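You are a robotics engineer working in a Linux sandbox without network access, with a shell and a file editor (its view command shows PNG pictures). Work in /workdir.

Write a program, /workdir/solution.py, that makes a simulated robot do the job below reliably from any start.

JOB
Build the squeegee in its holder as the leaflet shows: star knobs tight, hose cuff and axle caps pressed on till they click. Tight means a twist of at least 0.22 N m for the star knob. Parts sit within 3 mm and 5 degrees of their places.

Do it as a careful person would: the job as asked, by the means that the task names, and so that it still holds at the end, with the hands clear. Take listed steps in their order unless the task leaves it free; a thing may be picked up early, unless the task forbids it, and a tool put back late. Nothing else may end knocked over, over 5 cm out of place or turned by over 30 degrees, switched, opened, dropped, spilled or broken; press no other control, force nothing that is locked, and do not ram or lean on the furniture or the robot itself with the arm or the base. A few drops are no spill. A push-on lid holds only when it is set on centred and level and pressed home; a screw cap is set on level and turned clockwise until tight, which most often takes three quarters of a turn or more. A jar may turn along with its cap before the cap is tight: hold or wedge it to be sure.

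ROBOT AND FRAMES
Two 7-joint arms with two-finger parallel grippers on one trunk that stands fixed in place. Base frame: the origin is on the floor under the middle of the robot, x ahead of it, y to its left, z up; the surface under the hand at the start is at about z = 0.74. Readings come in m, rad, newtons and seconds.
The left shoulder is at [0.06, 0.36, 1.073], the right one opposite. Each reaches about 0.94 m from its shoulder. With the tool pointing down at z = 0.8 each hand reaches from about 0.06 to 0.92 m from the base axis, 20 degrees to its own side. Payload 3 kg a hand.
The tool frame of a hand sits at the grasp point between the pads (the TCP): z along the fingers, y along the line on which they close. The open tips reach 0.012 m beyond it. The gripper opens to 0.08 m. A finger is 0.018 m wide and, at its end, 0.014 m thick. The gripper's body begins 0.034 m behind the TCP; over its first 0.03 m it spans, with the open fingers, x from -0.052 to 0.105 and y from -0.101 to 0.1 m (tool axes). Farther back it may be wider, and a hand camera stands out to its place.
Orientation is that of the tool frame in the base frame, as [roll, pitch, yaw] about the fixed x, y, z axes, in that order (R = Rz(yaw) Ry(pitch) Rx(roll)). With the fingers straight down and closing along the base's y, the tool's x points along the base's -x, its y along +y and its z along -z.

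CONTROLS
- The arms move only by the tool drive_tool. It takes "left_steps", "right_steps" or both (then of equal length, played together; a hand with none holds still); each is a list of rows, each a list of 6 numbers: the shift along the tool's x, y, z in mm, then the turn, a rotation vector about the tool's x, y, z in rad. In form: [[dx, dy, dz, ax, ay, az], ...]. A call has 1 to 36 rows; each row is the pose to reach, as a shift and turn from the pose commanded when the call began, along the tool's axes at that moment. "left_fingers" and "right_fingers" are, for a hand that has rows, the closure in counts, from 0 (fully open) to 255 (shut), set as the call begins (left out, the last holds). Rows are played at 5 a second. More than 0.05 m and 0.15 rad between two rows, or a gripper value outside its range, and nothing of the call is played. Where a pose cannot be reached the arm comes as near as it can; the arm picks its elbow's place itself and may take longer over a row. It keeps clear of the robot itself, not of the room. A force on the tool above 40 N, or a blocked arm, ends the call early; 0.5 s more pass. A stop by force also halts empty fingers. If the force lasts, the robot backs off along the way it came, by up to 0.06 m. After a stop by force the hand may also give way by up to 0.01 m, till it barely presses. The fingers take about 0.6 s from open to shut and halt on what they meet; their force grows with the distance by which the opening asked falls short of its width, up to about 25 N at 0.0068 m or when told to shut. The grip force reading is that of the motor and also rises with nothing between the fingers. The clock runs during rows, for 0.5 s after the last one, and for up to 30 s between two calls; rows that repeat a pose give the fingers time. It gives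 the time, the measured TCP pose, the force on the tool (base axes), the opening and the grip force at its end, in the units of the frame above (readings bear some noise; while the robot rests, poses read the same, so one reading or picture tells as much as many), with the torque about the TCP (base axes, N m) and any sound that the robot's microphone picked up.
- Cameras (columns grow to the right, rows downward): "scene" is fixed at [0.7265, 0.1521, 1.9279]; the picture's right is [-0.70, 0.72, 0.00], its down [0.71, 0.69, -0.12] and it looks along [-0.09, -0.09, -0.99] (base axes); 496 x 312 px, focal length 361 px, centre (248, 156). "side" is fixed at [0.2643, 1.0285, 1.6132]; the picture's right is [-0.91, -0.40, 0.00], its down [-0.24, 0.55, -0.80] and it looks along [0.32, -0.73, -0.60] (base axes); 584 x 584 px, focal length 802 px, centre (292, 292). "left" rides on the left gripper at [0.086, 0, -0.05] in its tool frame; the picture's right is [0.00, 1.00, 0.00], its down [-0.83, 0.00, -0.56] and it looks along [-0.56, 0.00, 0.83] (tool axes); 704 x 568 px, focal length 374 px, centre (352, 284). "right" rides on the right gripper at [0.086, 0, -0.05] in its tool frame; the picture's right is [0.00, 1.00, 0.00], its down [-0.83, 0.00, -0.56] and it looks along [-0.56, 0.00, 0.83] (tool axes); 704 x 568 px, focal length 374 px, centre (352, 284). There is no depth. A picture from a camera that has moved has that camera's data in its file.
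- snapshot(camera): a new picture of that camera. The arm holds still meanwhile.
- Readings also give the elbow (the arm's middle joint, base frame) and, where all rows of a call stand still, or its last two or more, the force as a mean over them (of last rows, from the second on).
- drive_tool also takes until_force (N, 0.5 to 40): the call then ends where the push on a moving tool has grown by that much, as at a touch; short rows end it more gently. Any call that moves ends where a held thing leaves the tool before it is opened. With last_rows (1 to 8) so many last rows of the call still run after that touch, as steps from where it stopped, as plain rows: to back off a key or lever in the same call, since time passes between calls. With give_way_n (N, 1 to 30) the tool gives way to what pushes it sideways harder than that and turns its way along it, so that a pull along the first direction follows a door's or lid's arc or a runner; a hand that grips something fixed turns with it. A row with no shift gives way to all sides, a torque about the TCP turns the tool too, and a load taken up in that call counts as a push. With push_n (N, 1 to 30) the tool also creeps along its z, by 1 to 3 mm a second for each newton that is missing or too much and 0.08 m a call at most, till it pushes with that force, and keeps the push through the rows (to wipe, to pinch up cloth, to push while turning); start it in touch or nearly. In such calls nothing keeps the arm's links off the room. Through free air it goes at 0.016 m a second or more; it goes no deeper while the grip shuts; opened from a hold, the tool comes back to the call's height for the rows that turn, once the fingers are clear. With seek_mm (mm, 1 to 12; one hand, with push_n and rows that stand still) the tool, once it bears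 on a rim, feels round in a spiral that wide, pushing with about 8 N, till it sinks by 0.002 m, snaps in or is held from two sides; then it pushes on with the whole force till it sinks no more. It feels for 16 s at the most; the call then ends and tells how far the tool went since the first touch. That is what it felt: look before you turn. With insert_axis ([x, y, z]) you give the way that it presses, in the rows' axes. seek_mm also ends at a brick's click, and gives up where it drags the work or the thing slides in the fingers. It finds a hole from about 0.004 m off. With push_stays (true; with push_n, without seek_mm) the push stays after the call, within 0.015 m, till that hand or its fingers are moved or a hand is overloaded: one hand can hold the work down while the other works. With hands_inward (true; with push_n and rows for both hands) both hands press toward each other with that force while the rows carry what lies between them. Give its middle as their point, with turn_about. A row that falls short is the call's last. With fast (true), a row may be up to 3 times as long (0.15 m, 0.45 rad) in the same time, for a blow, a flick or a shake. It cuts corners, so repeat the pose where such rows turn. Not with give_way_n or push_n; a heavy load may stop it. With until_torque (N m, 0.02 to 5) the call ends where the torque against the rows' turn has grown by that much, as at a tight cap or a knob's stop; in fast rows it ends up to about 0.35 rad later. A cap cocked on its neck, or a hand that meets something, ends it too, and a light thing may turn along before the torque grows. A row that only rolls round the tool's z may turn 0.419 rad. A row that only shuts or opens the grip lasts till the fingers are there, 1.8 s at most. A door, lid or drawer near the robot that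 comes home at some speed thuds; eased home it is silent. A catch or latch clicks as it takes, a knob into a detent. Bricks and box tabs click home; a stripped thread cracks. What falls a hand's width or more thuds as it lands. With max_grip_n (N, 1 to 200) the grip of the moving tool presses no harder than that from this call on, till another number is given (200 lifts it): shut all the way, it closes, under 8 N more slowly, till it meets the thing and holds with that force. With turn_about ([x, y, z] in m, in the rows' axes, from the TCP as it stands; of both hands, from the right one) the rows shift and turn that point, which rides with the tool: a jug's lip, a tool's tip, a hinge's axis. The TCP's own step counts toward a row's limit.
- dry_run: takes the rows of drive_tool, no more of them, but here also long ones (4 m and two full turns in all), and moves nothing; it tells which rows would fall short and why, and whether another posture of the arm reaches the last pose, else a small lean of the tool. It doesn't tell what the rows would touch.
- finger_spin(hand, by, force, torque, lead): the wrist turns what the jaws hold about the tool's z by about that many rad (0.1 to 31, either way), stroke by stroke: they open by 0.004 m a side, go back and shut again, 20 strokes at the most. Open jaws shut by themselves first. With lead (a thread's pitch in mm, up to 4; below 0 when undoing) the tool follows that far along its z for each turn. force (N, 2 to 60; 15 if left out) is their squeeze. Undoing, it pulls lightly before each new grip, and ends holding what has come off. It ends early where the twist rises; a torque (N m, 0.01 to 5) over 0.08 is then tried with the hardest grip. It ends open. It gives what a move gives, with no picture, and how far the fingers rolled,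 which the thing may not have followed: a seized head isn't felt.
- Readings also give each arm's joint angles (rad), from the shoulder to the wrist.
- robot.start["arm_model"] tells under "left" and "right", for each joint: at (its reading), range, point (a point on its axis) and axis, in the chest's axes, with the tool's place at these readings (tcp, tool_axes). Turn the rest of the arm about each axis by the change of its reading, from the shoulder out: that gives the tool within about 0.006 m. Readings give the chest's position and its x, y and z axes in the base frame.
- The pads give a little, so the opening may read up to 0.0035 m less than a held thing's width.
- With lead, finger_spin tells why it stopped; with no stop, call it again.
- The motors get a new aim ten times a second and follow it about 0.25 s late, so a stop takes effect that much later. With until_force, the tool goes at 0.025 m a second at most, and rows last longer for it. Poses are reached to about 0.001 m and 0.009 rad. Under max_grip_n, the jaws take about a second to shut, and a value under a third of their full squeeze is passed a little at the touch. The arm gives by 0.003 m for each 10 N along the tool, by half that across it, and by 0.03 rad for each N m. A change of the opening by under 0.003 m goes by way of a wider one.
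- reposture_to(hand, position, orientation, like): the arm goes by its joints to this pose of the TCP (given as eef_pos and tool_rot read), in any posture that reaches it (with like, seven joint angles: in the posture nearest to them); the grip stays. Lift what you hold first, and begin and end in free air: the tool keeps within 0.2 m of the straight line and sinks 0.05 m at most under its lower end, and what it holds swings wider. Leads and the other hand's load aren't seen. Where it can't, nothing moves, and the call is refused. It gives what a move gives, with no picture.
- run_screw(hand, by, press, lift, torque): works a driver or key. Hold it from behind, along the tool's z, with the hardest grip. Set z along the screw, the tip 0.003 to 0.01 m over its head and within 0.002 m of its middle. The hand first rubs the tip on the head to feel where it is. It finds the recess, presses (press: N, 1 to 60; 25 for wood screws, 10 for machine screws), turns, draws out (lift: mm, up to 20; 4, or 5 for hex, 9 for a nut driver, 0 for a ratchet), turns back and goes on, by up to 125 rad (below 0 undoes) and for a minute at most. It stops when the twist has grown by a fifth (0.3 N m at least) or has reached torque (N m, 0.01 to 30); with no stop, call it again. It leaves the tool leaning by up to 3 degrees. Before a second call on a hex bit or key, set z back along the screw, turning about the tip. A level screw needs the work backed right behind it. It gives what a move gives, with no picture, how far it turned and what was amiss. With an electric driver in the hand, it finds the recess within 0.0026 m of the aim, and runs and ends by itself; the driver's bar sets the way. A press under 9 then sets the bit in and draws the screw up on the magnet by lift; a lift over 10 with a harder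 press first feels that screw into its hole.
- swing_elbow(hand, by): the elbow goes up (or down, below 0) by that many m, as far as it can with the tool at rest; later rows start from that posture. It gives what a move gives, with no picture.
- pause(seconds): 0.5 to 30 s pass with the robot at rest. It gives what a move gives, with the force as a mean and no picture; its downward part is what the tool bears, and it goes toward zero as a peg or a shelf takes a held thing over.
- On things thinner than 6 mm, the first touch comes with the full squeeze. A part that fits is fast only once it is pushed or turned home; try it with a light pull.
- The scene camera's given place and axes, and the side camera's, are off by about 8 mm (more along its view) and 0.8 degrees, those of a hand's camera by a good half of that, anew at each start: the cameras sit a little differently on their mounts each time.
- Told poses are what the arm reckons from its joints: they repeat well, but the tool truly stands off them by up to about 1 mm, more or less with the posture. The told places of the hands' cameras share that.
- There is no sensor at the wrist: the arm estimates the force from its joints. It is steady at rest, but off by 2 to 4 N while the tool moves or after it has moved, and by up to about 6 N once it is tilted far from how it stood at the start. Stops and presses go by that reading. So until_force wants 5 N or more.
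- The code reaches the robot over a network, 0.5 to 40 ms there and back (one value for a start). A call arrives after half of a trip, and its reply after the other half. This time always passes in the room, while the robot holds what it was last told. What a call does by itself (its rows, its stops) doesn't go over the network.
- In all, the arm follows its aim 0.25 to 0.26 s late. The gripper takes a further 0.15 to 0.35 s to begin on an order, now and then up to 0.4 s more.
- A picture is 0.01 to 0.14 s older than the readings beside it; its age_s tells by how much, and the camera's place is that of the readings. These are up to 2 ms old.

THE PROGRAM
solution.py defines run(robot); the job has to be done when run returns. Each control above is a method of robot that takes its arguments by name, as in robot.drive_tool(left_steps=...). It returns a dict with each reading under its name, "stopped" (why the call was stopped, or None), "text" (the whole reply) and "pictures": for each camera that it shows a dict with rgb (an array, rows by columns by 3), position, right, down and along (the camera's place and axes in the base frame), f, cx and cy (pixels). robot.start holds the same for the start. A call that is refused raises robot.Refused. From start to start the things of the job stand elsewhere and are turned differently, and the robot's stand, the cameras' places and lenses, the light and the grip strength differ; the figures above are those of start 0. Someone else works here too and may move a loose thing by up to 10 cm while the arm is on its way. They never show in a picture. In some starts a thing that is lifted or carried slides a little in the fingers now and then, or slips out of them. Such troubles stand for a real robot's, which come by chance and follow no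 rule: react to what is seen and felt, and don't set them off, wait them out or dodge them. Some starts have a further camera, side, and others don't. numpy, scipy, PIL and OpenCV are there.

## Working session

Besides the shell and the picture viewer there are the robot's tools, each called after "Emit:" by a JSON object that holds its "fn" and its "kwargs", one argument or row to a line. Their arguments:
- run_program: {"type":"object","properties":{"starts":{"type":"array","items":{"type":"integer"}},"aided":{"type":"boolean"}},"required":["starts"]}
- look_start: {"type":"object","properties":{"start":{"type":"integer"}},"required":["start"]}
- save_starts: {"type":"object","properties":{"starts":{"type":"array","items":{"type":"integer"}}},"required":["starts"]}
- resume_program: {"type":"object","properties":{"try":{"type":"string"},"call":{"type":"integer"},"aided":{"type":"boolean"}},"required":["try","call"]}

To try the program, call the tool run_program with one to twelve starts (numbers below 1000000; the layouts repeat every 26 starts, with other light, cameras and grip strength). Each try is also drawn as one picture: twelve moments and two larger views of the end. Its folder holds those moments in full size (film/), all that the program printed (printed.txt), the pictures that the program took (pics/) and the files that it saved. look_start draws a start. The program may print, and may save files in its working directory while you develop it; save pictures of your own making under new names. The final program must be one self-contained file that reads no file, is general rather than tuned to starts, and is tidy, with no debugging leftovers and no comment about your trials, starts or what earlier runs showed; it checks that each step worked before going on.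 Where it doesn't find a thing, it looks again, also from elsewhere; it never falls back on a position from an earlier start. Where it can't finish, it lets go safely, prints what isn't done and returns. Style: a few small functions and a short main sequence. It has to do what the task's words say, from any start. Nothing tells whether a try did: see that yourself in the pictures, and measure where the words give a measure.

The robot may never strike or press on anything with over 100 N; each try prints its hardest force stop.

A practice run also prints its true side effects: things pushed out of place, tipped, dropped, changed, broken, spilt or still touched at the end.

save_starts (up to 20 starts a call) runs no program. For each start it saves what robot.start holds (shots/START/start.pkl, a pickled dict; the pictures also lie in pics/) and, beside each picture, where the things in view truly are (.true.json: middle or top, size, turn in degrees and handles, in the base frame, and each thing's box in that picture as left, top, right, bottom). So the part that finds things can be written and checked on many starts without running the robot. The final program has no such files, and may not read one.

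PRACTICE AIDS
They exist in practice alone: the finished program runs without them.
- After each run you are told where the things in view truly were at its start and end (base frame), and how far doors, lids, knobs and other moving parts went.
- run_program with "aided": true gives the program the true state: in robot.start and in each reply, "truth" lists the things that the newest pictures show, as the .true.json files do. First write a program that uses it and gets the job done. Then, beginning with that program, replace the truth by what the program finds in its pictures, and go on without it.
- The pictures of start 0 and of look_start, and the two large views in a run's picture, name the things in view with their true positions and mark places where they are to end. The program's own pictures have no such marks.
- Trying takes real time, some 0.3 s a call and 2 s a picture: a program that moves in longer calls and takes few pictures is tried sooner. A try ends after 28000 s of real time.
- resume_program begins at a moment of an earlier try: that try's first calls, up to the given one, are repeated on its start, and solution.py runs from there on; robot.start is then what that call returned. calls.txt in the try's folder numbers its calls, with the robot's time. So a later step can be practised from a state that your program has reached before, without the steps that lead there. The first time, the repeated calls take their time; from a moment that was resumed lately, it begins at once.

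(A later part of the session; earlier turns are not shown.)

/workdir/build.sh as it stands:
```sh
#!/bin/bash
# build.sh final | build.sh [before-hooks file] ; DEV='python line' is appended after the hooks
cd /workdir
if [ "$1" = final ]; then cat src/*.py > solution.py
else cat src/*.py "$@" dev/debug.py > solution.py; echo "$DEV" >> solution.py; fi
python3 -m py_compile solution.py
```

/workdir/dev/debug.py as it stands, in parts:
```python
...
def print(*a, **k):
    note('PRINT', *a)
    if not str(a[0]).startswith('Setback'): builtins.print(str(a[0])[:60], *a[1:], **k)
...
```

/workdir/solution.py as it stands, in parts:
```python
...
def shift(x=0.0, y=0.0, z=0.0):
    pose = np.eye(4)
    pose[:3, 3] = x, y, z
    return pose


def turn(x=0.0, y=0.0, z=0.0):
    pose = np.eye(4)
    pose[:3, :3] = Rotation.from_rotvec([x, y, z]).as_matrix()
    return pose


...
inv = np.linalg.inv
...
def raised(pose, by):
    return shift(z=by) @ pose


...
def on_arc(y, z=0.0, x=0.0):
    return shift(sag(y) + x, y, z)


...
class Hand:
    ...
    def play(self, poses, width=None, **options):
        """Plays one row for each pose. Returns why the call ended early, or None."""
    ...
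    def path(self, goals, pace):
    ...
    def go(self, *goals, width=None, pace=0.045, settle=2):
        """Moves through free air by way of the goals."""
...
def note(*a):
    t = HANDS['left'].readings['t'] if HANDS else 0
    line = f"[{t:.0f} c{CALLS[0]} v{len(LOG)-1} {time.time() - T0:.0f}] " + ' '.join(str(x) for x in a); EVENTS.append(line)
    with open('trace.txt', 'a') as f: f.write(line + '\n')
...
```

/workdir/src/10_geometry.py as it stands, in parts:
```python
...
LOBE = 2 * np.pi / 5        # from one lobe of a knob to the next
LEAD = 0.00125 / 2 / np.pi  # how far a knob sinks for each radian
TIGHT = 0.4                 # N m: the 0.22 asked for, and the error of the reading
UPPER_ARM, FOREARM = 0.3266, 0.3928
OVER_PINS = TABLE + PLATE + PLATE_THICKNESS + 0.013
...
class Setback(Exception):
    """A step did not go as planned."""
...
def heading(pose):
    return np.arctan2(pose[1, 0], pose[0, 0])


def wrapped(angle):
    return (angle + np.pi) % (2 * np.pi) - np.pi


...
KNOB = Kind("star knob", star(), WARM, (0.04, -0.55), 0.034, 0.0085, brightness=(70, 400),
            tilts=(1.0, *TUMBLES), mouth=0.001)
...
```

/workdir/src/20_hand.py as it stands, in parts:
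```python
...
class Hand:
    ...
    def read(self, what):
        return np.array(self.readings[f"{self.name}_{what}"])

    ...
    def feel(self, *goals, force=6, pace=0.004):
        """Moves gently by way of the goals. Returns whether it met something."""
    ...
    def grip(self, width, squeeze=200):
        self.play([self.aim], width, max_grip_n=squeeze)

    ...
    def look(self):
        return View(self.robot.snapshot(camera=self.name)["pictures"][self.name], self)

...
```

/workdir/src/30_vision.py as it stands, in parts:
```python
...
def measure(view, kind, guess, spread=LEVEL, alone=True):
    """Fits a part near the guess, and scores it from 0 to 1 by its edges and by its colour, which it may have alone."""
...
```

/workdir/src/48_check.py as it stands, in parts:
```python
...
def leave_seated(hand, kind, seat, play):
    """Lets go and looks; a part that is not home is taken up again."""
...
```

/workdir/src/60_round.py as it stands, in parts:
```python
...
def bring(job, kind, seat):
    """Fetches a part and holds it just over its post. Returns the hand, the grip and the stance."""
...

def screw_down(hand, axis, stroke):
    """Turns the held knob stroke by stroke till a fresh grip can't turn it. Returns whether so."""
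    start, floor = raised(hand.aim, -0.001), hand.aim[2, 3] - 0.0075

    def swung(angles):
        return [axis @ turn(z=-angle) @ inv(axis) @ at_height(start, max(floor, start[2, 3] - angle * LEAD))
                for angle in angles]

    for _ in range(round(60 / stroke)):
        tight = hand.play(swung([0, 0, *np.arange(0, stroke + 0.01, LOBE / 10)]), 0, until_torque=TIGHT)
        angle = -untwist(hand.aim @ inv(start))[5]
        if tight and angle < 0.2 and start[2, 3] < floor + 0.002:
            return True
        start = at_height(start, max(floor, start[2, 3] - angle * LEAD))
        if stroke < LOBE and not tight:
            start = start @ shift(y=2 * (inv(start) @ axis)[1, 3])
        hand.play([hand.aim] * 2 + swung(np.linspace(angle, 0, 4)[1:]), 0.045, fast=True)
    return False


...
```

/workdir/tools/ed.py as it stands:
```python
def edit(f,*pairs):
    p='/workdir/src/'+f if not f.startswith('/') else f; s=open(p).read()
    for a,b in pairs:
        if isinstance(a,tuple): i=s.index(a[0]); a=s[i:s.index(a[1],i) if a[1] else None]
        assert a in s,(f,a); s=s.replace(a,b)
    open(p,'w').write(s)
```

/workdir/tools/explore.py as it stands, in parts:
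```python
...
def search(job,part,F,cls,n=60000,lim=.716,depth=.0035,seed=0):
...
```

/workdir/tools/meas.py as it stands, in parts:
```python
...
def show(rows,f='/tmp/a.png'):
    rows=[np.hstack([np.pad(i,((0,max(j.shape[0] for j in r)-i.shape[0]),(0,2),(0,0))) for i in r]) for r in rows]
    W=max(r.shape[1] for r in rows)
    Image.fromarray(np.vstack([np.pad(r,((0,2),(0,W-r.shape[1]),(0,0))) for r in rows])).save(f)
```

View /workdir/runs/026_start63/film.png

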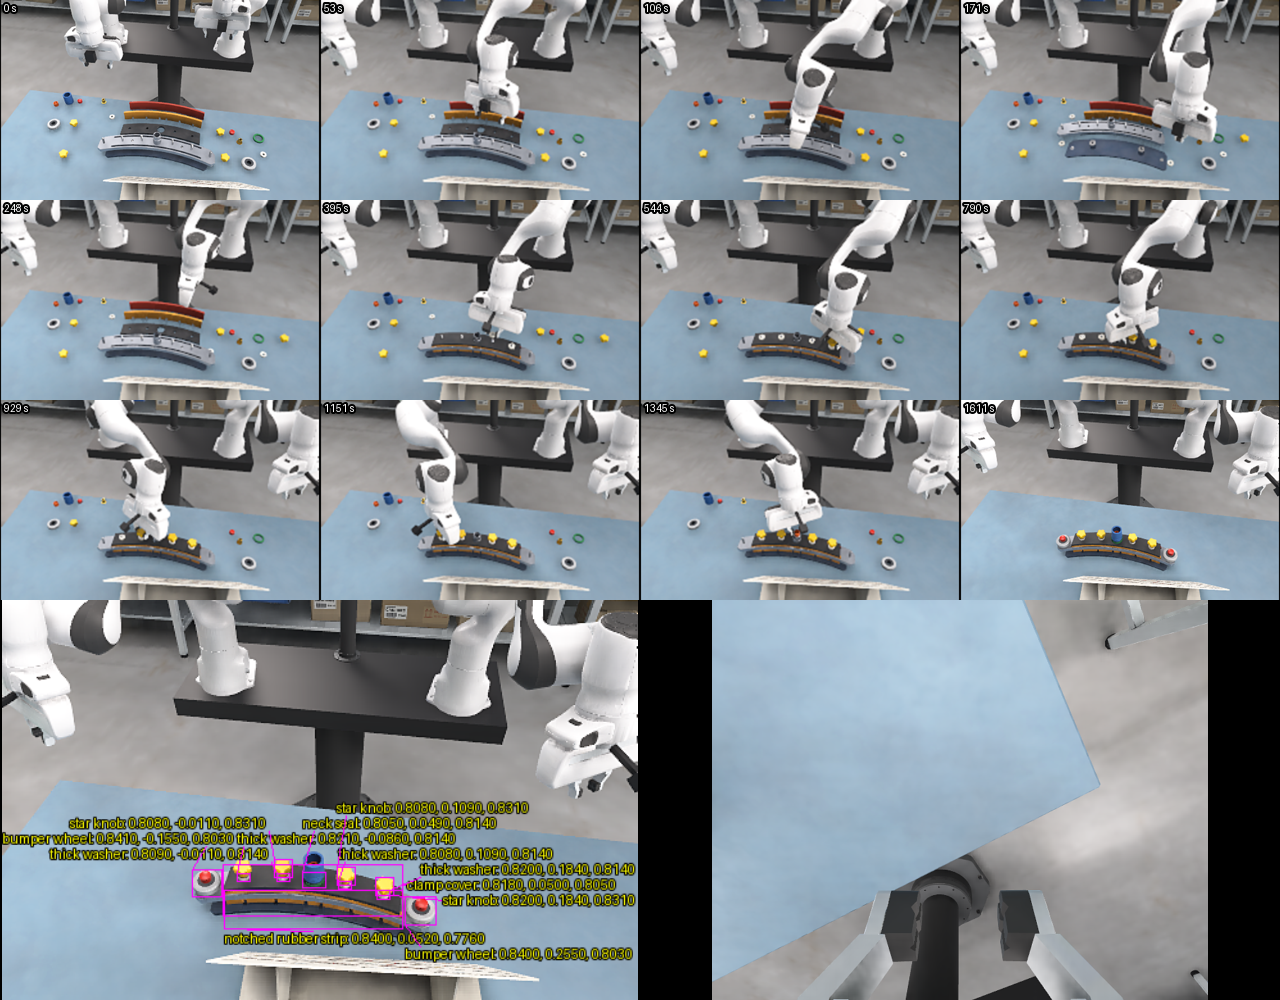

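```bash
cd /workdir && for s in 84 54 59; do echo == $s; python3 - $s <<'E'
import re,sys
L=open(f'runs/026_start{sys.argv[1]}/trace.txt').read().split('\n'); o=[]
for i,l in enumerate(L):
    m=re.search(r'TORQUE (\S+) yaw (\S+) T \[(.*?)\]',l)
    if m:
        w=re.search(r' w ([\d.]+) ([\d.]+)',L[i-1]); o.append(f"{m[1]}:{m[3].split(',')[2].strip()}/{float(w[1])*1000:.1f}"+('!'+L[i-1].split('heard')[1][:20] if 'heard' in L[i-1] else '')); g=w[2] if m[1]=='shut' else locals().get('g')
print(' '.join(o),'grip',g)
E
done; grep -n "screw_down" runs/026_start84/trace.txt | sed -n '52,63p' | sed 's/{[^}]*}//; s/ F \[[^]]*\]//; s/ p \[[^]]*\]//' | cut -c1-260
```

```text
== 84
after:-0.12/34.0 open:-0.06/45.1 back:-0.01/45.1 shut:-0.01/33.8 0.27:0.1/33.8 0.24:0.11/33.8 0.21:0.14/33.8 0.18:0.11/33.8 0.15:0.14/33.8 0.12:0.22/33.8 0.09:0.28/33.8 0.06:0.17/33.8 0.03:0.18/33.8 0.00:0.24/33.8 -0.03:0.24/33.8 -0.06:0.3/33.8 -0.09:0.27/33.8 -0.12:0.24/33.8 -0.15:0.24/33.8 -0.18:0.27/33.8 -0.21:0.43/33.8 -0.24:0.29/33.8 -0.27:0.35/33.8 -0.30:0.43/34.0 -0.33:0.17/34.0 -0.36:0.36/34.0 -0.39:0.24/34.0 -0.42:0.26/34.0 -0.45:0.32/34.0 -0.48:0.16/34.0 open:0.1/44.9 grip 21.7
== 54
after:0.03/34.0 open:0.03/44.9 back:-0.02/44.9 shut:-0.02/34.0 0.27:0.09/34.0 0.24:0.22/34.0 0.21:0.25/34.0 0.18:0.27/34.0 0.15:0.14/34.0 0.12:0.36/34.0 0.09:0.28/34.0 0.06:0.32/34.0 0.03:0.21/34.0 0.00:0.25/34.0 -0.03:0.25/34.0 -0.06:0.28/33.7 -0.09:0.18/33.7 -0.12:0.3/33.7 -0.15:0.17/33.7 -0.18:0.32/33.7 -0.21:0.12/33.7 -0.24:0.2/33.7 -0.27:0.22/33.7 -0.30:0.18/33.7 -0.33:0.14/33.7 -0.36:0.22/33.7 -0.39:0.38/33.7 -0.42:0.39/33.7 -0.45:0.29/33.7 -0.48:0.29/33.7 open:0.01/44.9 grip 26.4
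== 59
after:-0.07/33.6 open:0.06/44.7 back:0.07/44.7 shut:0.09/33.9 0.27:0.33/33.9 0.24:0.26/33.9 0.21:0.3/33.9 0.18:0.5/33.9 0.15:0.4/33.9 0.12:0.39/33.9 0.09:0.39/33.9 0.06:0.41/33.9 0.03:0.47/33.9 0.00:0.4/33.9 -0.03:0.55/33.9 -0.06:0.59/33.9 -0.09:0.48/33.9 -0.12:0.43/33.9 -0.15:0.46/33.9 -0.18:0.47/33.9 -0.21:0.46/33.9 -0.24:0.4/33.9 -0.27:0.56/33.9 -0.30:0.45/33.9 -0.33:0.37/33.9 -0.36:0.48/33.6 -0.39:0.37/33.9 -0.42:0.62/33.9 -0.45:0.41/33.6 -0.48:0.45/33.6 open:0.11/44.7 grip 29.9
241:[503 c228 v42 1260] l screw_down>screw_down 5 w>0.0450  miss [1.2, 0.3, 0.6, -1.0, -0.6, 6.9] T [-0.21, -0.06, 0.01] w 0.0449 0.1 
242:[507 c229 v42 1278] l screw_down>screw_down 13 w>0.0000  miss [1.0, -1.2, -0.2, -1.7, 2.9, -3.7] T [-0.26, 0.14, 0.08] w 0.0338 22.4 
243:[510 c230 v42 1282] l screw_down>screw_down 5 w>0.0450  miss [1.0, 0.1, 1.1, -4.7, 1.9, -3.3] T [-0.17, 0.12, 0.03] w 0.0447 0.1 
244:[513 c231 v42 1299] l screw_down>screw_down 13 w>0.0000  miss [1.7, -1.7, 1.2, -3.8, 3.5, -2.9] T [0.04, 0.12, 0.01] w 0.0338 21.9 
245:[515 c232 v42 1302] l screw_down>screw_down 5 w>0.0450  miss [0.8, -0.2, 0.6, 1.2, 1.9, 2.2] T [-0.09, 0.09, -0.06] w 0.0449 0.1 
246:[519 c233 v42 1321] l screw_down>screw_down 13 w>0.0000  miss [1.5, -1.4, 1.2, -1.5, 0.0, -3.5] T [-0.09, 0.27, 0.01] w 0.034 22.1 
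247:[521 c234 v42 1325] l screw_down>screw_down 5 w>0.0450  miss [1.5, -0.3, 1.0, -0.5, -1.5, 6.9] T [-0.28, 0.05, -0.03] w 0.0449 0.0 
248:[524 c235 v42 1341] l screw_down>screw_down 13 w>0.0000  miss [1.3, -0.8, 0.6, -2.4, 2.1, -3.7] T [-0.16, 0.22, -0.02] w 0.034 21.7 
249:[526 c236 v42 1344] l screw_down>screw_down 5 w>0.0450  miss [2.2, 0.0, 0.7, -3.0, 2.9, 1.9] T [-0.26, 0.07, -0.05] w 0.0451 0.1 
250:[531 c237 v42 1360] l screw_down>screw_down 13 w>0.0000  miss [1.6, -0.8, 0.6, -1.5, -0.1, 160.5] T [-0.11, 0.09, -0.07] w 0.0338 21.8 stopped in row 13 (left hand): the torque grew by the amount asked; the commanded pose is now the measured one
251:[533 c238 v42 1363] l screw_down>screw_down 5 w>0.0450  miss [0.2, -0.3, 0.1, 0.5, -0.9, 11.0] T [-0.31, -0.01, -0.05] w 0.0447 0.1 
252:[534 c239 v42 1368] l screw_down>screw_down 13 w>0.0000  miss [0.3, -0.4, 0.0, -0.1, 1.1, 1209.6] T [-0.21, -0.09, -0.12] w 0.034 22.6 stopped in row 5 (left hand): the torque grew by the amount asked; the commanded pose is now the measured one
```

```bash
cd /workdir && cat res.sh; grep -n "MARK" runs/026_start84/trace.txt | sed -n '8,12p'; sed -n '232,238p' runs/026_start84/calls.txt | cut -c1-160; for d in runs/02[456]_*; do grep -h "take>grip" $d/trace.txt | grep -o " w 0.03[34][0-9]* [0-9.]*" | head -1 | cut -d' ' -f4; done | sort -n | tr '\n' ' '
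```

```text
#!/bin/bash
# res.sh RUNDIR CALL 'code' : builds a solution that goes on from a mark
cd /workdir
python3 - "$1" "$2" "$3" <<'P'
import sys,pickle,base64
run,call,code=sys.argv[1:]
open('/tmp/r.py','w').write('\n\ndef run(robot):\n    job = restore(robot, "%s")\n'%base64.b64encode(open(f'runs/{run}/state_{call}.pkl','rb').read()).decode()+''.join('    '+l+'\n' for l in code.split('\n')))
P
./build.sh /tmp/r.py
126:[261 c124 v34 441] MARK before 5 thick washer 124
150:[307 c144 v37 500] MARK before 6 thick washer 144
171:[332 c161 v40 561] MARK before 7 star knob 161
320:[577 c274 v43 1537] MARK before 8 star knob 274
405:[807 c354 v46 2132] MARK before 9 star knob 354
232 515.3 s drive_tool
233 518.9 s drive_tool
234 520.9 s drive_tool
235 524.2 s drive_tool
236 526.1 s drive_tool
237 530.8 s drive_tool
238 532.8 s drive_tool
20.7 20.8 20.9 21.0 21.2 21.8 21.9 23.0 23.3 23.6 25.0 26.0 26.6 26.8 27.4 30.2 31.1 31.3 33.2 33.3 35.6 36.1 37.3 38.2 38.8 39.0 39.3 40.2 40.8 41.6 43.0 44.0 44.7 
```

```bash
cd /workdir && cat > /tmp/e.txt <<'E'
hand = job.hands[0]; hand.aim = hand.pose; place = hand.body @ on_arc(0.135)
def knob():
    t = [x for x in hand.robot.snapshot(camera='left')['truth'] if x['name'] == 'star knob' and np.hypot(*(np.array(x['centre'][:2]) - place[:2, 3])) < .02]
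    return t[0] if t else {}
note('FULL', knob())
axis = shift(*place[:3, 3]); base = hand.aim
hand.play([base] * 6, 0); off = (inv(hand.pose) @ axis)[:3, 3]; note('OFF', off)
hand.play([base] * 5, 0.045)
def at(a): return axis @ turn(z=-a) @ inv(axis) @ base
for stroke in range(4):
    hand.play([hand.aim] * 6, 0)
    for a in np.arange(0, 1.26, 0.4 if stroke == 0 else 0.1):
        hand.play(hand.path([at(a)], 0.02) + [at(a)] * 2); k = knob()
        note('TORQUE', stroke, '%.2f' % a, k.get('yaw'), k.get('centre'), hand.read('ft_torque').tolist(), hand.read('ft_force').tolist(), 'heard' in hand.readings['text'])
    hand.play([hand.aim] * 4, 0.045); note('OPEN', hand.read('ft_torque').tolist(), knob().get('yaw')); base = raised(base, -0.0002 * (stroke < 2)); hand.go(at(0))
E
DEV="" ./res.sh 026_start84 161 "$(cat /tmp/e.txt)"; tail -3 solution.py | cut -c1-100
```

```text
def grasp(hand, kind, stance):
    note('GRASP', kind.name, 'cost %.2f' % stance.cost, 'play %.0f' % ((stance.opening - kind.grip_w
```

Emit:
{"fn": "resume_program", "kwargs": {
  "try": "026_start84",
  "call": 234,
  "aided": true
}}

```text
start 84: the program ran to its end; ended at 605 s after 105 calls; force stops 0; side effects: none; picture: runs/027_start84/film.png
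truly, at the start (base frame, m): notched rubber strip middle [0.657, -0.05, 0.764], turned -90.0 degrees; plain rubber strip middle [0.595, -0.013, 0.764], turned -87.0 degrees; clamp cover middle [0.738, -0.1, 0.744], turned -87.0 degrees; thick washer middle [0.873, 0.298, 0.744], turned 22.0 degrees; thick washer middle [0.691, 0.285, 0.744], turned 141.0 degrees; thick washer middle [0.696, -0.309, 0.744], turned -10.0 degrees; thick washer middle [0.889, -0.3, 0.744], turned -24.0 degrees; flanged bush middle [0.668, 0.399, 0.75], turned -179.0 degrees; bumper wheel middle [0.809, 0.216, 0.748], turned 153.0 degrees; flanged bush middle [0.599, -0.241, 0.75], turned -167.0 degrees; bumper wheel middle [0.84, -0.428, 0.748], turned 111.0 degrees; neck seal middle [0.606, 0.411, 0.744], turned 139.0 degrees; debris grid middle [0.645, -0.259, 0.749], turned -139.0 degrees; star knob middle [0.828, 0.396, 0.753], turned -174.0 degrees; star knob middle [0.692, 0.223, 0.753], turned -19.0 degrees; star knob middle [0.662, -0.403, 0.753], turned 35.0 degrees
truly, at the end (base frame, m): notched rubber strip middle [0.84, -0.05, 0.777], turned -90.0 degrees; plain rubber strip middle [0.795, -0.051, 0.777], turned -90.0 degrees; clamp cover middle [0.817, -0.05, 0.805], turned -90.0 degrees; thick washer middle [0.821, 0.086, 0.814], turned 2.0 degrees; thick washer middle [0.808, 0.01, 0.814], turned 119.0 degrees; thick washer middle [0.82, -0.185, 0.814], turned -3.0 degrees; thick washer middle [0.808, -0.11, 0.814], turned -71.0 degrees; flanged bush middle [0.668, 0.399, 0.75], turned -179.0 degrees; bumper wheel middle [0.809, 0.216, 0.748], turned 153.0 degrees; flanged bush middle [0.599, -0.241, 0.75], turned -167.0 degrees; bumper wheel middle [0.84,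 -0.428, 0.748], turned 111.0 degrees; neck seal middle [0.606, 0.411, 0.744], turned 139.0 degrees; debris grid middle [0.637, -0.261, 0.749], turned -140.0 degrees; star knob middle [0.821, 0.085, 0.831], turned 135.0 degrees; star knob middle [0.692, 0.223, 0.753], turned -19.0 degrees; star knob middle [0.662, -0.403, 0.753], turned 35.0 degrees
real s 226 cpu 2
```

```bash
cd /workdir; grep -h "FULL\|OFF\|TORQUE\|OPEN" runs/027_start84/trace.txt | cut -d' ' -f5- | cut -c1-260 | sed 's/TORQUE //; s/ False//; s/, / /g'
```

```text
FULL {'name': 'star knob' 'centre': [0.82 0.085 0.831] 'size': [0.035 0.035 0.026] 'yaw': -61.0 'tilt': 0 'foot_top_z': [0.818 0.844]}
OFF [-0.0066 -0.0014  0.0498]
0 0.00 -61.0 [0.821 0.085 0.831] [-0.16 0.11 0.13] [-1.2 0.3 1.6]
0 0.40 -84.0 [0.821 0.085 0.831] [-0.26 0.01 0.03] [-0.4 1.8 -0.6]
0 0.80 -107.0 [0.82 0.085 0.831] [-0.19 0.19 -0.02] [4.3 2.8 0.9]
0 1.20 -130.0 [0.82 0.085 0.831] [-0.2 0.16 0.09] [4.0 1.2 2.1]
OPEN [-0.24 0.13 -0.01] -130.0
1 0.00 -130.0 [0.821 0.085 0.831] [-0.27 0.09 0.01] [0.0 4.1 0.9]
1 0.10 -135.0 [0.821 0.085 0.831] [-0.18 0.09 -0.04] [-0.3 3.6 0.5]
1 0.20 -141.0 [0.821 0.085 0.831] [-0.22 0.04 0.01] [0.4 4.7 1.2]
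1 0.30 -147.0 [0.821 0.085 0.831] [-0.23 0.2 0.01] [0.4 4.2 0.7]
1 0.40 -153.0 [0.821 0.085 0.831] [-0.36 -0.07 0.03] [-0.5 5.5 1.3]
1 0.50 -159.0 [0.82 0.085 0.831] [-0.15 0.08 0.03] [-0.8 4.9 2.5]
1 0.60 -164.0 [0.82 0.085 0.831] [-0.11 0.08 0.09] [4.7 2.1 1.7]
1 0.70 -170.0 [0.82 0.085 0.831] [-0.14 0.11 0.08] [5.3 1.0 2.0]
1 0.80 -175.0 [0.82 0.085 0.831] [0.0 -0.03 0.09] [5.1 0.7 1.4]
1 0.90 179.0 [0.82 0.085 0.831] [-0.21 0.28 0.08] [6.1 1.8 0.6]
1 1.00 174.0 [0.82 0.085 0.831] [-0.23 -0.02 0.18] [3.9 1.9 3.1]
1 1.10 168.0 [0.82 0.085 0.831] [-0.3 0.21 0.08] [4.6 1.9 2.2]
1 1.20 166.0 [0.82 0.085 0.831] [0.03 0.0 0.28] [4.3 1.5 2.3]
OPEN [-0.14 0.06 0.06] 166.0
2 0.00 166.0 [0.821 0.085 0.831] [-0.27 0.0 -0.04] [-2.0 3.4 1.4]
2 0.10 162.0 [0.821 0.085 0.831] [-0.13 0.14 0.16] [1.0 0.8 0.9]
2 0.20 162.0 [0.821 0.085 0.831] [0.05 0.08 0.13] [0.2 -1.2 1.6]
2 0.30 160.0 [0.821 0.085 0.831] [-0.3 -0.12 0.2] [0.8 1.0 0.7]
2 0.40 156.0 [0.821 0.085 0.831] [-0.14 0.16 0.18] [-0.2 -0.3 3.4]
2 0.50 150.0 [0.821 0.085 0.831] [-0.54 0.15 0.26] [-0.1 1.9 1.4]
2 0.60 147.0 [0.821 0.085 0.831] [0.28 0.17 0.03] [1.2 -0.7 0.5]
2 0.70 143.0 [0.821 0.085 0.831] [-0.19 0.12 0.36] [-1.9 3.6 2.7]
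2 0.80 143.0 [0.821 0.085 0.831] [-0.16 0.28 0.31] [0.0 3.8 3.9]
2 0.90 142.0 [0.821 0.085 0.831] [-0.01 0.02 0.18] [-1.4 2.6 3.8]
2 1.00 142.0 [0.821 0.085 0.831] [0.05 -0.05 0.32] [-1.0 2.6 3.4]
2 1.10 141.0 [0.821 0.085 0.831] [-0.27 0.11 0.36] [-0.5 5.9 3.2]
2 1.20 141.0 [0.821 0.085 0.831] [-0.25 0.08 0.39] [-0.1 4.8 2.6]
OPEN [-0.19 0.15 0.1] 141.0
3 0.00 141.0 [0.821 0.085 0.831] [-0.04 0.12 0.07] [0.5 -0.2 1.5]
3 0.10 140.0 [0.821 0.085 0.831] [-0.02 0.15 0.25] [2.1 -0.4 2.0]
3 0.20 140.0 [0.821 0.085 0.831] [-0.35 0.13 0.3] [2.9 -0.4 2.1]
3 0.30 139.0 [0.821 0.085 0.831] [-0.12 0.13 0.41] [0.2 1.4 0.5]
3 0.40 139.0 [0.821 0.085 0.831] [-0.32 0.22 0.28] [-2.9 1.6 5.7]
3 0.50 138.0 [0.821 0.085 0.831] [-0.19 0.0 0.17] [0.0 -0.2 1.8]
3 0.60 138.0 [0.821 0.085 0.831] [-0.32 -0.03 0.2] [-4.0 1.6 1.1]
3 0.70 138.0 [0.821 0.085 0.831] [-0.39 0.22 0.26] [0.6 1.6 2.5]
3 0.80 137.0 [0.821 0.085 0.831] [0.2 0.02 0.21] [0.7 -0.6 2.3]
3 0.90 136.0 [0.821 0.085 0.831] [-0.15 0.02 0.35] [0.7 4.2 2.5]
3 1.00 136.0 [0.821 0.085 0.831] [-0.44 0.03 0.31] [-1.1 4.4 1.7]
3 1.10 136.0 [0.821 0.085 0.831] [0.1 0.12 0.25] [-0.7 3.7 1.7]
3 1.20 135.0 [0.821 0.085 0.831] [-0.13 0.19 0.25] [4.3 2.5 2.1]
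OPEN [-0.3 0.13 -0.03] 135.0
```

```bash
cd /workdir
python3 - <<'E'
import sys; sys.path.insert(0,'tools')
from ed import edit
edit('10_geometry.py',
("TIGHT = 0.4                 # N m: the 0.22 asked for, and the error of the reading\n",
 "THREAD = 12 * np.pi         # how far a knob turns at least before it meets its washer\nKNOB_GRIP = 33              # N; the pads then slip at about 0.4 N m, which spares the thread\n"))
edit('60_round.py',
(("def screw_down(hand, axis, stroke):",None),"""def lobes_seen(hand, place):
    \"\"\"The turn of the knob between the open fingers, times five; nan if it doesn't show.\"\"\"
    knob = measure(hand.look(), KNOB, place, (0.001, 0.001, 0.003, 0, 0, 0.3), alone=False)
    return 5 * heading(knob.pose) if knob.score > 0.2 else np.nan


def screw_down(hand, place, stroke):
    \"\"\"Turns the held knob stroke by stroke till it is seen to stand while the pads slip. Returns whether so.\"\"\"
    start, done, stalls, lobes = raised(hand.aim, -0.001), 0, 0, np.nan

    def swung(angles):
        return [place @ turn(z=-angle) @ inv(place) @ raised(start, -LEAD * min(done + angle, THREAD))
                for angle in angles]

    while stalls < 5 and done < 2 * THREAD:
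        angle = stroke if done < THREAD else min(stroke, 0.75 * LOBE)
        hand.play(swung([0, 0, *np.linspace(0, angle, round(8 * angle) + 1)]), 0, max_grip_n=KNOB_GRIP)
        back = np.linspace(angle, 0, 4)[1:] - angle
        done += angle
        hand.play([hand.aim] * 2 + swung([*back + angle]), 0.045, fast=True)
        if done >= THREAD:
            before, lobes = lobes, lobes_seen(hand, place)
            stalls += abs(wrapped(lobes - before)) < 0.7
    return stalls == 5


def fit_knob(job, kind, seat):
    hand, held, stance = bring(job, kind, seat)
    hand.feel(raised(stance.pose, 0.003), pace=0.002)
    if not screw_down(hand, shift(*(hand.pose @ held)[:2, 3], (hand.body @ seat)[2, 3]), stance.stroke):
        hand.grip(0)
        raise Setback("a star knob did not tighten")
    leave_seated(hand, kind, seat, 0.01)
"""))
edit('60_round.py',("""        back = np.linspace(angle, 0, 4)[1:] - angle
        done += angle
        hand.play([hand.aim] * 2 + swung([*back + angle]), 0.045, fast=True)
""","""        done += angle
        hand.play([hand.aim] * 2 + swung(np.linspace(angle, 0, 4)[1:]), 0.045, fast=True)
"""))
E
grep -n "screw_down\|fit_knob>feel" runs/026_start84/trace.txt | sed -n '1,5p;30,31p;58,59p' | sed 's/{[^}]*}//; s/ T \[[^]]*\]//' | cut -c1-200; grep -n "fit_knob>feel" runs/026_start*/trace.txt | grep -o "miss \[[^]]*\]" | cut -d, -f3 | tr '\n' ' '; for s in 81 60 63 66 51 54 59 69; do python3 - $s <<'E'
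import re,sys
t=open(f'runs/026_start{sys.argv[1]}/trace.txt').read()
o=[]
for seg in t.split('fit_knob>feel')[1:]:
    st=[l for l in seg.split('STEP')[0].split('\n') if 'until_torque' in l]
    o.append(f"{len(st)}({[i+1 for i,l in enumerate(st) if 'torque grew' in l]})")
print(sys.argv[1],*o)
E
done
```

```text
188:[356 c175 v42 608] l fit_knob>feel 6   p [0.8199, 0.0853, 0.8472] miss [0.4, -0.6, 5.9, -0.4, -0.2, 0.6] F [-0.7, -0.2, 2.0] w 0.0338 22.3 stopped in row 3 (left hand): the force on the tool chang
189:[358 c176 v42 617] l fit_knob>feel 4   p [0.8199, 0.0853, 0.8472] miss [0.4, -0.6, 5.9, -0.4, -0.2, 1.6] F [0.1, -0.9, 2.0] w 0.0338 21.7 stopped in row 4 (left hand): the force on the tool change
190:[361 c177 v42 638] l screw_down>screw_down 13 w>0.0000  p [0.8198, 0.0857, 0.8469] miss [0.1, 0.5, 1.0, -2.4, 2.1, -3.7] F [0.9, 0.5, 6.3] w 0.0338 21.4 
191:[363 c178 v42 642] l screw_down>screw_down 5 w>0.0450  p [0.8196, 0.0851, 0.8463] miss [-0.3, -0.2, 0.4, -4.8, 1.9, 7.7] F [0.2, 0.7, 1.2] w 0.0449 0.0 
192:[366 c179 v42 666] l screw_down>screw_down 13 w>0.0000  p [0.8199, 0.0854, 0.8454] miss [0.2, 0.2, -0.3, 0.5, 2.3, -3.5] F [-1.4, 0.0, 0.9] w 0.0338 22.1 
217:[435 c204 v42 1024] l screw_down>screw_down 5 w>0.0450  p [0.8203, 0.0849, 0.8429] miss [0.4, -0.4, 0.2, 2.4, 3.7, 2.4] F [0.1, 0.0, 1.6] w 0.0449 0.1 
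218:[438 c205 v42 1042] l screw_down>screw_down 13 w>0.0000  p [0.8204, 0.0848, 0.8434] miss [0.7, -0.4, 0.9, -4.4, -0.1, -1.7] F [-1.8, 0.7, 5.0] w 0.034 21.8 
245:[515 c232 v42 1302] l screw_down>screw_down 5 w>0.0450  p [0.8207, 0.0851, 0.8403] miss [0.8, -0.2, 0.6, 1.2, 1.9, 2.2] F [0.3, -0.3, 1.9] w 0.0449 0.1 
246:[519 c233 v42 1321] l screw_down>screw_down 13 w>0.0000  p [0.8212, 0.0838, 0.8409] miss [1.5, -1.4, 1.2, -1.5, 0.0, -3.5] F [2.0, -1.3, 1.8] w 0.034 22.1 
 4.9  4.9  5.0  5.0  5.3  5.6  5.0  5.0  5.3  5.3  5.5  5.5  5.1  5.1  4.3  4.3  4.8  4.8  5.0  5.1  5.3  5.3  7.4  7.6  5.9  5.9  4.4  4.4  5.0  5.0  6.0  5.3  5.2  5.2  4.7  4.9  5.8  5.8  5.2  5.1  6.4  6.4  7.1  6.5  6.8  5.8  4.9  4.9  5.3  5.3  5.4  5.4  4.9  4.9  5.7  5.7  4.1  4.1  5.1  5.1  5.0  5.0  4.6  4.6  5.9  5.9  6.0  6.0  5.7  5.7  5.1  5.1 81 0([]) 32([31, 32]) 0([]) 32([32]) 0([]) 32([31, 32]) 0([]) 33([32, 33])
60 0([]) 32([31, 32]) 0([]) 32([32]) 0([]) 32([32]) 0([]) 34([32, 33, 34])
63 0([]) 32([31, 32]) 0([]) 32([31, 32]) 0([]) 34([33, 34]) 0([]) 33([32, 33])
66 0([]) 33([31, 32, 33]) 0([]) 33([32, 33]) 0([]) 33([32, 33]) 0([]) 33([32, 33])
51 0([]) 32([32]) 0([]) 33([31, 32, 33]) 0([]) 33([32, 33]) 0([]) 32([32])
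54 0([]) 32([31, 32]) 0([]) 32([31, 32]) 0([]) 32([31, 32]) 0([]) 32([32])
59 0([]) 32([31, 32]) 0([]) 32([31, 32]) 0([]) 32([31, 32]) 0([]) 33([32, 33])
69 0([]) 33([31, 32, 33]) 0([]) 32([31, 32]) 0([]) 33([16, 32, 33]) 0([]) 33([32, 33])
```

```bash
cd /workdir && f() { sed 's/{[^}]*}//; s/ T \[[^]]*\]//; s/; the commanded.*//' | cut -c1-${W:-230}; }; echo 66; awk '/ c60[6-9] | c61[0-6] /' runs/026_start66/trace.txt | f; grep "ONBODY is_seated debris" runs/026_start66/trace.txt | f; echo 81; awk '/ c7[6-9] | c8[0-2] | c9[6-9] /' runs/026_start81/trace.txt | f;  echo 60; awk '/ c10[7-9] | c11[0-6] | c20[0-3] /' runs/026_start60/trace.txt | f
```

```text
66
[1462 c606 v68 3323] r trim>go 3   p [0.806, 0.0494, 0.866] miss [-0.0, -0.7, -0.1, -2.8, 1.8, 2.5] F [-0.2, 0.0, 0.3] w 0.0204 26.8 
[1463 c607 v68 3324] r bring>trim 2   p [0.8063, 0.0507, 0.866] miss [0.2, -0.1, -0.2, -5.6, 3.7, 6.9] F [-0.4, -0.1, 0.7] w 0.0204 26.8 
[1465 c608 v68 3327] r lower>feel 8   p [0.8065, 0.0511, 0.8625] miss [0.4, 0.3, 8.4, -4.1, 1.1, 6.9] F [-1.1, 0.7, 2.1] w 0.0204 26.9 stopped in row 6 (right hand): the force on the tool changed by as much as was asked
[1466 c609 v68 3330] r lower>feel 6   p [0.806, 0.0504, 0.8624] miss [-0.1, -0.4, 8.3, -5.1, 2.8, -4.1] F [-0.3, -0.4, 1.5] w 0.0204 27.3 stopped in row 5 (right hand): the force on the tool changed by as much as was asked
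[1472 c610 v68 3347] r lower>seek 2   p [0.8028, 0.0486, 0.8554] miss [-3.2, -1.8, -7.0, 4.6, -2.0, 0.9] F [2.1, 0.3, 1.8] w 0.0205 27.0 the right tool went since the first touch: [-0.0032, -0.0016, -0.007] | stopped in row 2 (rig
[1473 c611 v68 3350] r lower>feel 2   p [0.8028, 0.0486, 0.8554] miss [0.0, 0.0, 1.3, 1.7, 0.9, 0.6] F [1.7, -0.1, 3.7] w 0.0205 27.4 
[1474 c612 v68 3352] r let_go>grip 1 w>0.0265  p [0.8026, 0.0485, 0.8542] miss [-0.2, -0.1, 0.1, 1.7, 0.9, 0.6] F [-0.1, 0.8, 1.0] w 0.0265 0.1 
[1476 c613 v68 3353] r let_go>go 4   p [0.8026, 0.0488, 0.9038] miss [-0.2, 0.2, -0.3, 1.7, 0.9, 0.6] F [-0.4, -0.2, -0.8] w 0.0265 0.1 
[1476 c614 v69 3354] ONBODY is_seated debris grid 0.47 [1.3, 1.1, 7.5, -6.1, 8.5, 10.4]
[1476 c614 v69 3354] NOT SEATED debris grid
[1479 c615 v69 3356] r leave_seated>feel 14   p [0.803, 0.0484, 0.854] miss [0.2, -0.2, -0.1, 0.0, 0.0, -0.0] F [-0.3, 0.3, 1.1] w 0.0265 0.1 
[1480 c616 v69 3358] r take>grip 1 w>0.0000  p [0.803, 0.0485, 0.854] miss [0.2, -0.1, -0.1, 1.7, 0.9, 0.6] F [0.1, 0.2, 0.8] w 0.0206 26.6 
[1480 c616 v69 3358] PRINT Setback: the debris grid did not go home.
[1476 c614 v69 3354] ONBODY is_seated debris grid 0.47 [1.3, 1.1, 7.5, -6.1, 8.5, 10.4]
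[1536 c644 v73 3433] ONBODY is_seated debris grid 0.53 [1.3, 1.2, 8.0, -6.0, 11.5, 13.6]
[1594 c674 v77 3501] ONBODY is_seated debris grid 0.35 [1.1, 1.0, 7.4, -6.3, 6.3, -7.2]
[1648 c703 v81 3556] ONBODY is_seated debris grid 0.46 [0.9, 0.6, 6.3, -4.5, 10.2, 29.4]
[1704 c733 v85 3614] ONBODY is_seated debris grid 0.46 [1.0, 0.7, 6.2, -3.5, 9.4, 78.6]
[1758 c762 v89 3679] ONBODY is_seated debris grid 0.61 [0.1, 0.2, 2.5, -4.5, 3.4, -4.2]
81
[174 c76 v22 292] l travel>go 11 w>0.0380  p [0.8667, 0.3085, 0.7732] miss [0.2, -0.5, -0.2, 2.3, 2.6, -3.4] F [-0.3, 0.6, -0.8] w 0.0384 0.0 
[175 c77 v22 294] l trim>go 3 w>0.0380  p [0.8667, 0.3085, 0.7734] miss [0.2, -0.5, -0.0, 2.3, 2.6, -3.4] F [-0.3, 0.6, -0.7] w 0.0384 0.0 
[176 c78 v22 295] l approach>trim 2   p [0.8665, 0.309, 0.7732] miss [0.1, -0.4, -0.3, -3.5, 0.5, 3.4] F [0.1, 0.3, -0.3] w 0.0384 0.1 
[176 c78 v22 295] GRASP axle cap cost 0.12 play 16 slide 0
[178 c79 v22 296] l grasp>feel 6   p [0.8671, 0.3093, 0.7563] miss [0.6, 0.3, 0.1, -1.1, 0.2, -0.7] F [-0.2, 1.7, 0.1] w 0.0384 0.1 
[179 c80 v22 296] l take>grip 1 w>0.0000  p [0.8733, 0.3028, 0.7572] miss [6.8, -6.2, 1.0, -5.8, -17.2, 4.2] F [28.2, -8.8, -2.9] w 0.0194 43.1 
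[180 c81 v22 297] l carry>go 19   p [0.8733, 0.3026, 0.7595] miss [189.6, -247.1, -4.6, -10.7, -15.1, 589.9] F [2.5, 0.8, -0.7] w 0.0188 43.1 stops so far: 1, the hardest at 40 N | stopped in row 2 (left hand): the force on the to
[180 c81 v22 297] PRINT Setback: the left hand was stopped: stopped in row 2 (left hand): the force on the tool passed its limit at 40 N (the readings are from after the stop)
[181 c82 v22 299] l put_back>feel 4   p [0.8728, 0.3027, 0.7691] miss [-0.5, 0.1, -0.4, 1.0, 4.2, -0.8] F [-0.7, -0.5, -0.3] w 0.0186 42.7 stops so far: 1, the hardest at 40 N
[213 c96 v24 337] l approach>trim 2   p [0.8724, 0.3152, 0.7723] miss [0.6, -0.1, -0.7, -3.5, -4.2, -0.3] F [-1.3, -0.2, 0.3] w 0.038 0.0 stops so far: 1, the hardest at 40 N
[213 c96 v24 337] GRASP axle cap cost 0.05 play 16 slide 0
[215 c97 v24 338] l grasp>feel 6   p [0.8722, 0.316, 0.7623] miss [0.3, 0.2, 6.7, -1.7, -2.1, -0.2] F [-1.4, 1.4, -0.2] w 0.038 0.0 stops so far: 1, the hardest at 40 N | stopped in row 6 (left hand): the force on the tool changed
[216 c98 v24 339] l grasp>feel 3   p [0.8722, 0.3157, 0.7623] miss [0.3, -0.1, 6.7, -1.7, -2.1, -0.2] F [-3.4, 0.7, 1.5] w 0.038 0.1 stops so far: 1, the hardest at 40 N | stopped in row 2 (left hand): the force on the tool change
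[217 c99 v24 340] l grasp>grip 1 w>0.0380  p [0.8723, 0.3157, 0.7623] miss [0.1, 0.0, 0.0, -0.0, 0.0, -0.0] F [-2.1, 1.2, 0.0] w 0.038 0.0 stops so far: 1, the hardest at 40 N
[217 c99 v24 340] PRINT Setback: the fingers struck something by the axle cap.
60
[231 c107 v25 361] r trim>go 3   p [0.8049, -0.0505, 0.8364] miss [0.4, 0.1, 0.6, -0.5, -3.8, -1.2] F [0.5, -2.8, -9.5] w 0.0307 40.2 
[232 c108 v25 362] r move_body>trim 2   p [0.8046, -0.0505, 0.836] miss [0.5, 0.2, 0.8, -1.0, -7.6, -2.4] F [1.3, -2.2, -10.6] w 0.0307 40.1 
[234 c109 v25 365] r lower>feel 12   p [0.8046, -0.0515, 0.8273] miss [0.5, -0.8, 12.6, -1.0, -7.6, -0.4] F [-0.3, -3.5, -10.7] w 0.0307 40.1 stopped in row 7 (right hand): the force on the tool changed by as much as was asked
[235 c110 v25 367] r lower>feel 8   p [0.8046, -0.0517, 0.8272] miss [0.5, -1.0, 12.5, 4.1, 2.3, -2.2] F [1.9, -5.9, -7.1] w 0.0307 39.8 stopped in row 3 (right hand): the force on the tool changed by as much as was asked
[239 c111 v25 372] r lower>seek 2   p [0.8046, -0.0531, 0.8142] miss [0.0, -1.4, -13.0, 8.9, -12.0, -10.6] F [6.2, -1.3, -6.5] w 0.0307 40.6 the right tool went since the first touch: [-0.0005, -0.0015, -0.0128] | stopped in row 2
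[240 c112 v25 373] r lower>feel 2   p [0.8046, -0.0531, 0.8142] miss [0.0, 0.0, -0.5, -0.0, 0.0, -0.0] F [5.8, -1.5, -5.7] w 0.0307 39.6 
[241 c113 v25 374] r let_go>grip 1 w>0.0387  p [0.8046, -0.0532, 0.8144] miss [0.0, -0.1, -0.3, -0.0, 0.0, -0.0] F [1.2, -3.0, -0.2] w 0.0389 0.0 
[242 c114 v25 375] r let_go>go 4   p [0.8045, -0.0527, 0.8648] miss [-0.1, 0.4, 0.1, -0.0, 0.0, -0.0] F [2.0, -1.6, -0.3] w 0.0389 0.1 
[247 c115 v25 378] r travel>go 20 w>0.0800  p [0.7428, -0.0492, 0.9719] miss [0.3, 0.2, -0.5, -3.3, 0.0, -3.4] F [2.0, -1.5, 0.4] w 0.0799 0.1 
[247 c116 v26 382] SIGHT [-0.7, -5.6, -0.4, 37.0, 6.2, 6.8]
[247 c116 v26 382] PRINT Setback: the body did not go home.
[428 c200 v44 651] l grasp>feel 11   p [0.828, 0.1709, 0.7569] miss [-2.1, 5.8, 0.1, -3.3, 5.1, 1.8] F [0.9, 0.3, 1.5] w 0.0384 0.1 stopped in row 11 (left hand): the force on the tool changed by as much as was asked
[429 c201 v44 652] l grasp>feel 3   p [0.8282, 0.1708, 0.7571] miss [-1.9, 5.7, 0.3, 1.4, 1.8, 0.8] F [0.5, -0.3, 0.7] w 0.0384 0.1 stopped in row 3 (left hand): the force on the tool changed by as much as was asked
[430 c202 v44 653] l grasp>grip 1 w>0.0380  p [0.8281, 0.171, 0.757] miss [-0.1, 0.2, -0.1, 0.0, 0.0, 0.0] F [0.6, -0.5, 0.7] w 0.0384 0.0 
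[433 c203 v44 656] l grasp>feel 11   p [0.8143, 0.2015, 0.7586] miss [-0.0, -0.3, 0.5, 0.5, 1.4, 0.8] F [-0.3, -0.2, 0.1] w 0.0384 0.0 
[433 c203 v44 656] PRINT Setback: the fingers struck something by the thick washer.
```

```bash
cd /workdir && ls && wc -l src/*.py dev/*.py && cat build.sh && cat res.sh && ls runs | tail -20
```

```text
__pycache__
build.sh
dev
pics
res.sh
runs
shots
solution.py
src
start0
tools
   243 src/10_geometry.py
   163 src/20_hand.py
   372 src/30_vision.py
   141 src/40_survey.py
   248 src/45_plan.py
    45 src/48_check.py
   124 src/50_arcs.py
   210 src/60_round.py
   122 src/70_body.py
    73 src/80_run.py
   132 dev/debug.py
    12 dev/e1.py
    24 dev/e2.py
    29 dev/e3.py
    21 dev/e4.py
    21 dev/e5.py
    50 dev/lib0.py
    13 dev/t1.py
    18 dev/t2.py
    13 dev/t3.py
    42 dev/x1.py
    43 dev/x2.py
  2159 total
#!/bin/bash
# build.sh final | build.sh [before-hooks file] ; DEV='python line' is appended after the hooks
cd /workdir
if [ "$1" = final ]; then cat src/*.py > solution.py
else cat src/*.py "$@" dev/debug.py > solution.py; echo "$DEV" >> solution.py; fi
python3 -m py_compile solution.py
#!/bin/bash
# res.sh RUNDIR CALL 'code' : builds a solution that goes on from a mark
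cd /workdir
python3 - "$1" "$2" "$3" <<'P'
import sys,pickle,base64
run,call,code=sys.argv[1:]
open('/tmp/r.py','w').write('\n\ndef run(robot):\n    job = restore(robot, "%s")\n'%base64.b64encode(open(f'runs/{run}/state_{call}.pkl','rb').read()).decode()+''.join('    '+l+'\n' for l in code.split('\n')))
P
./build.sh /tmp/r.py
025_start21
025_start24
025_start25
025_start3
025_start4
025_start5
025_start8
026_start10
026_start15
026_start5
026_start51
026_start54
026_start59
026_start60
026_start63
026_start66
026_start69
026_start81
026_start84
027_start84
```

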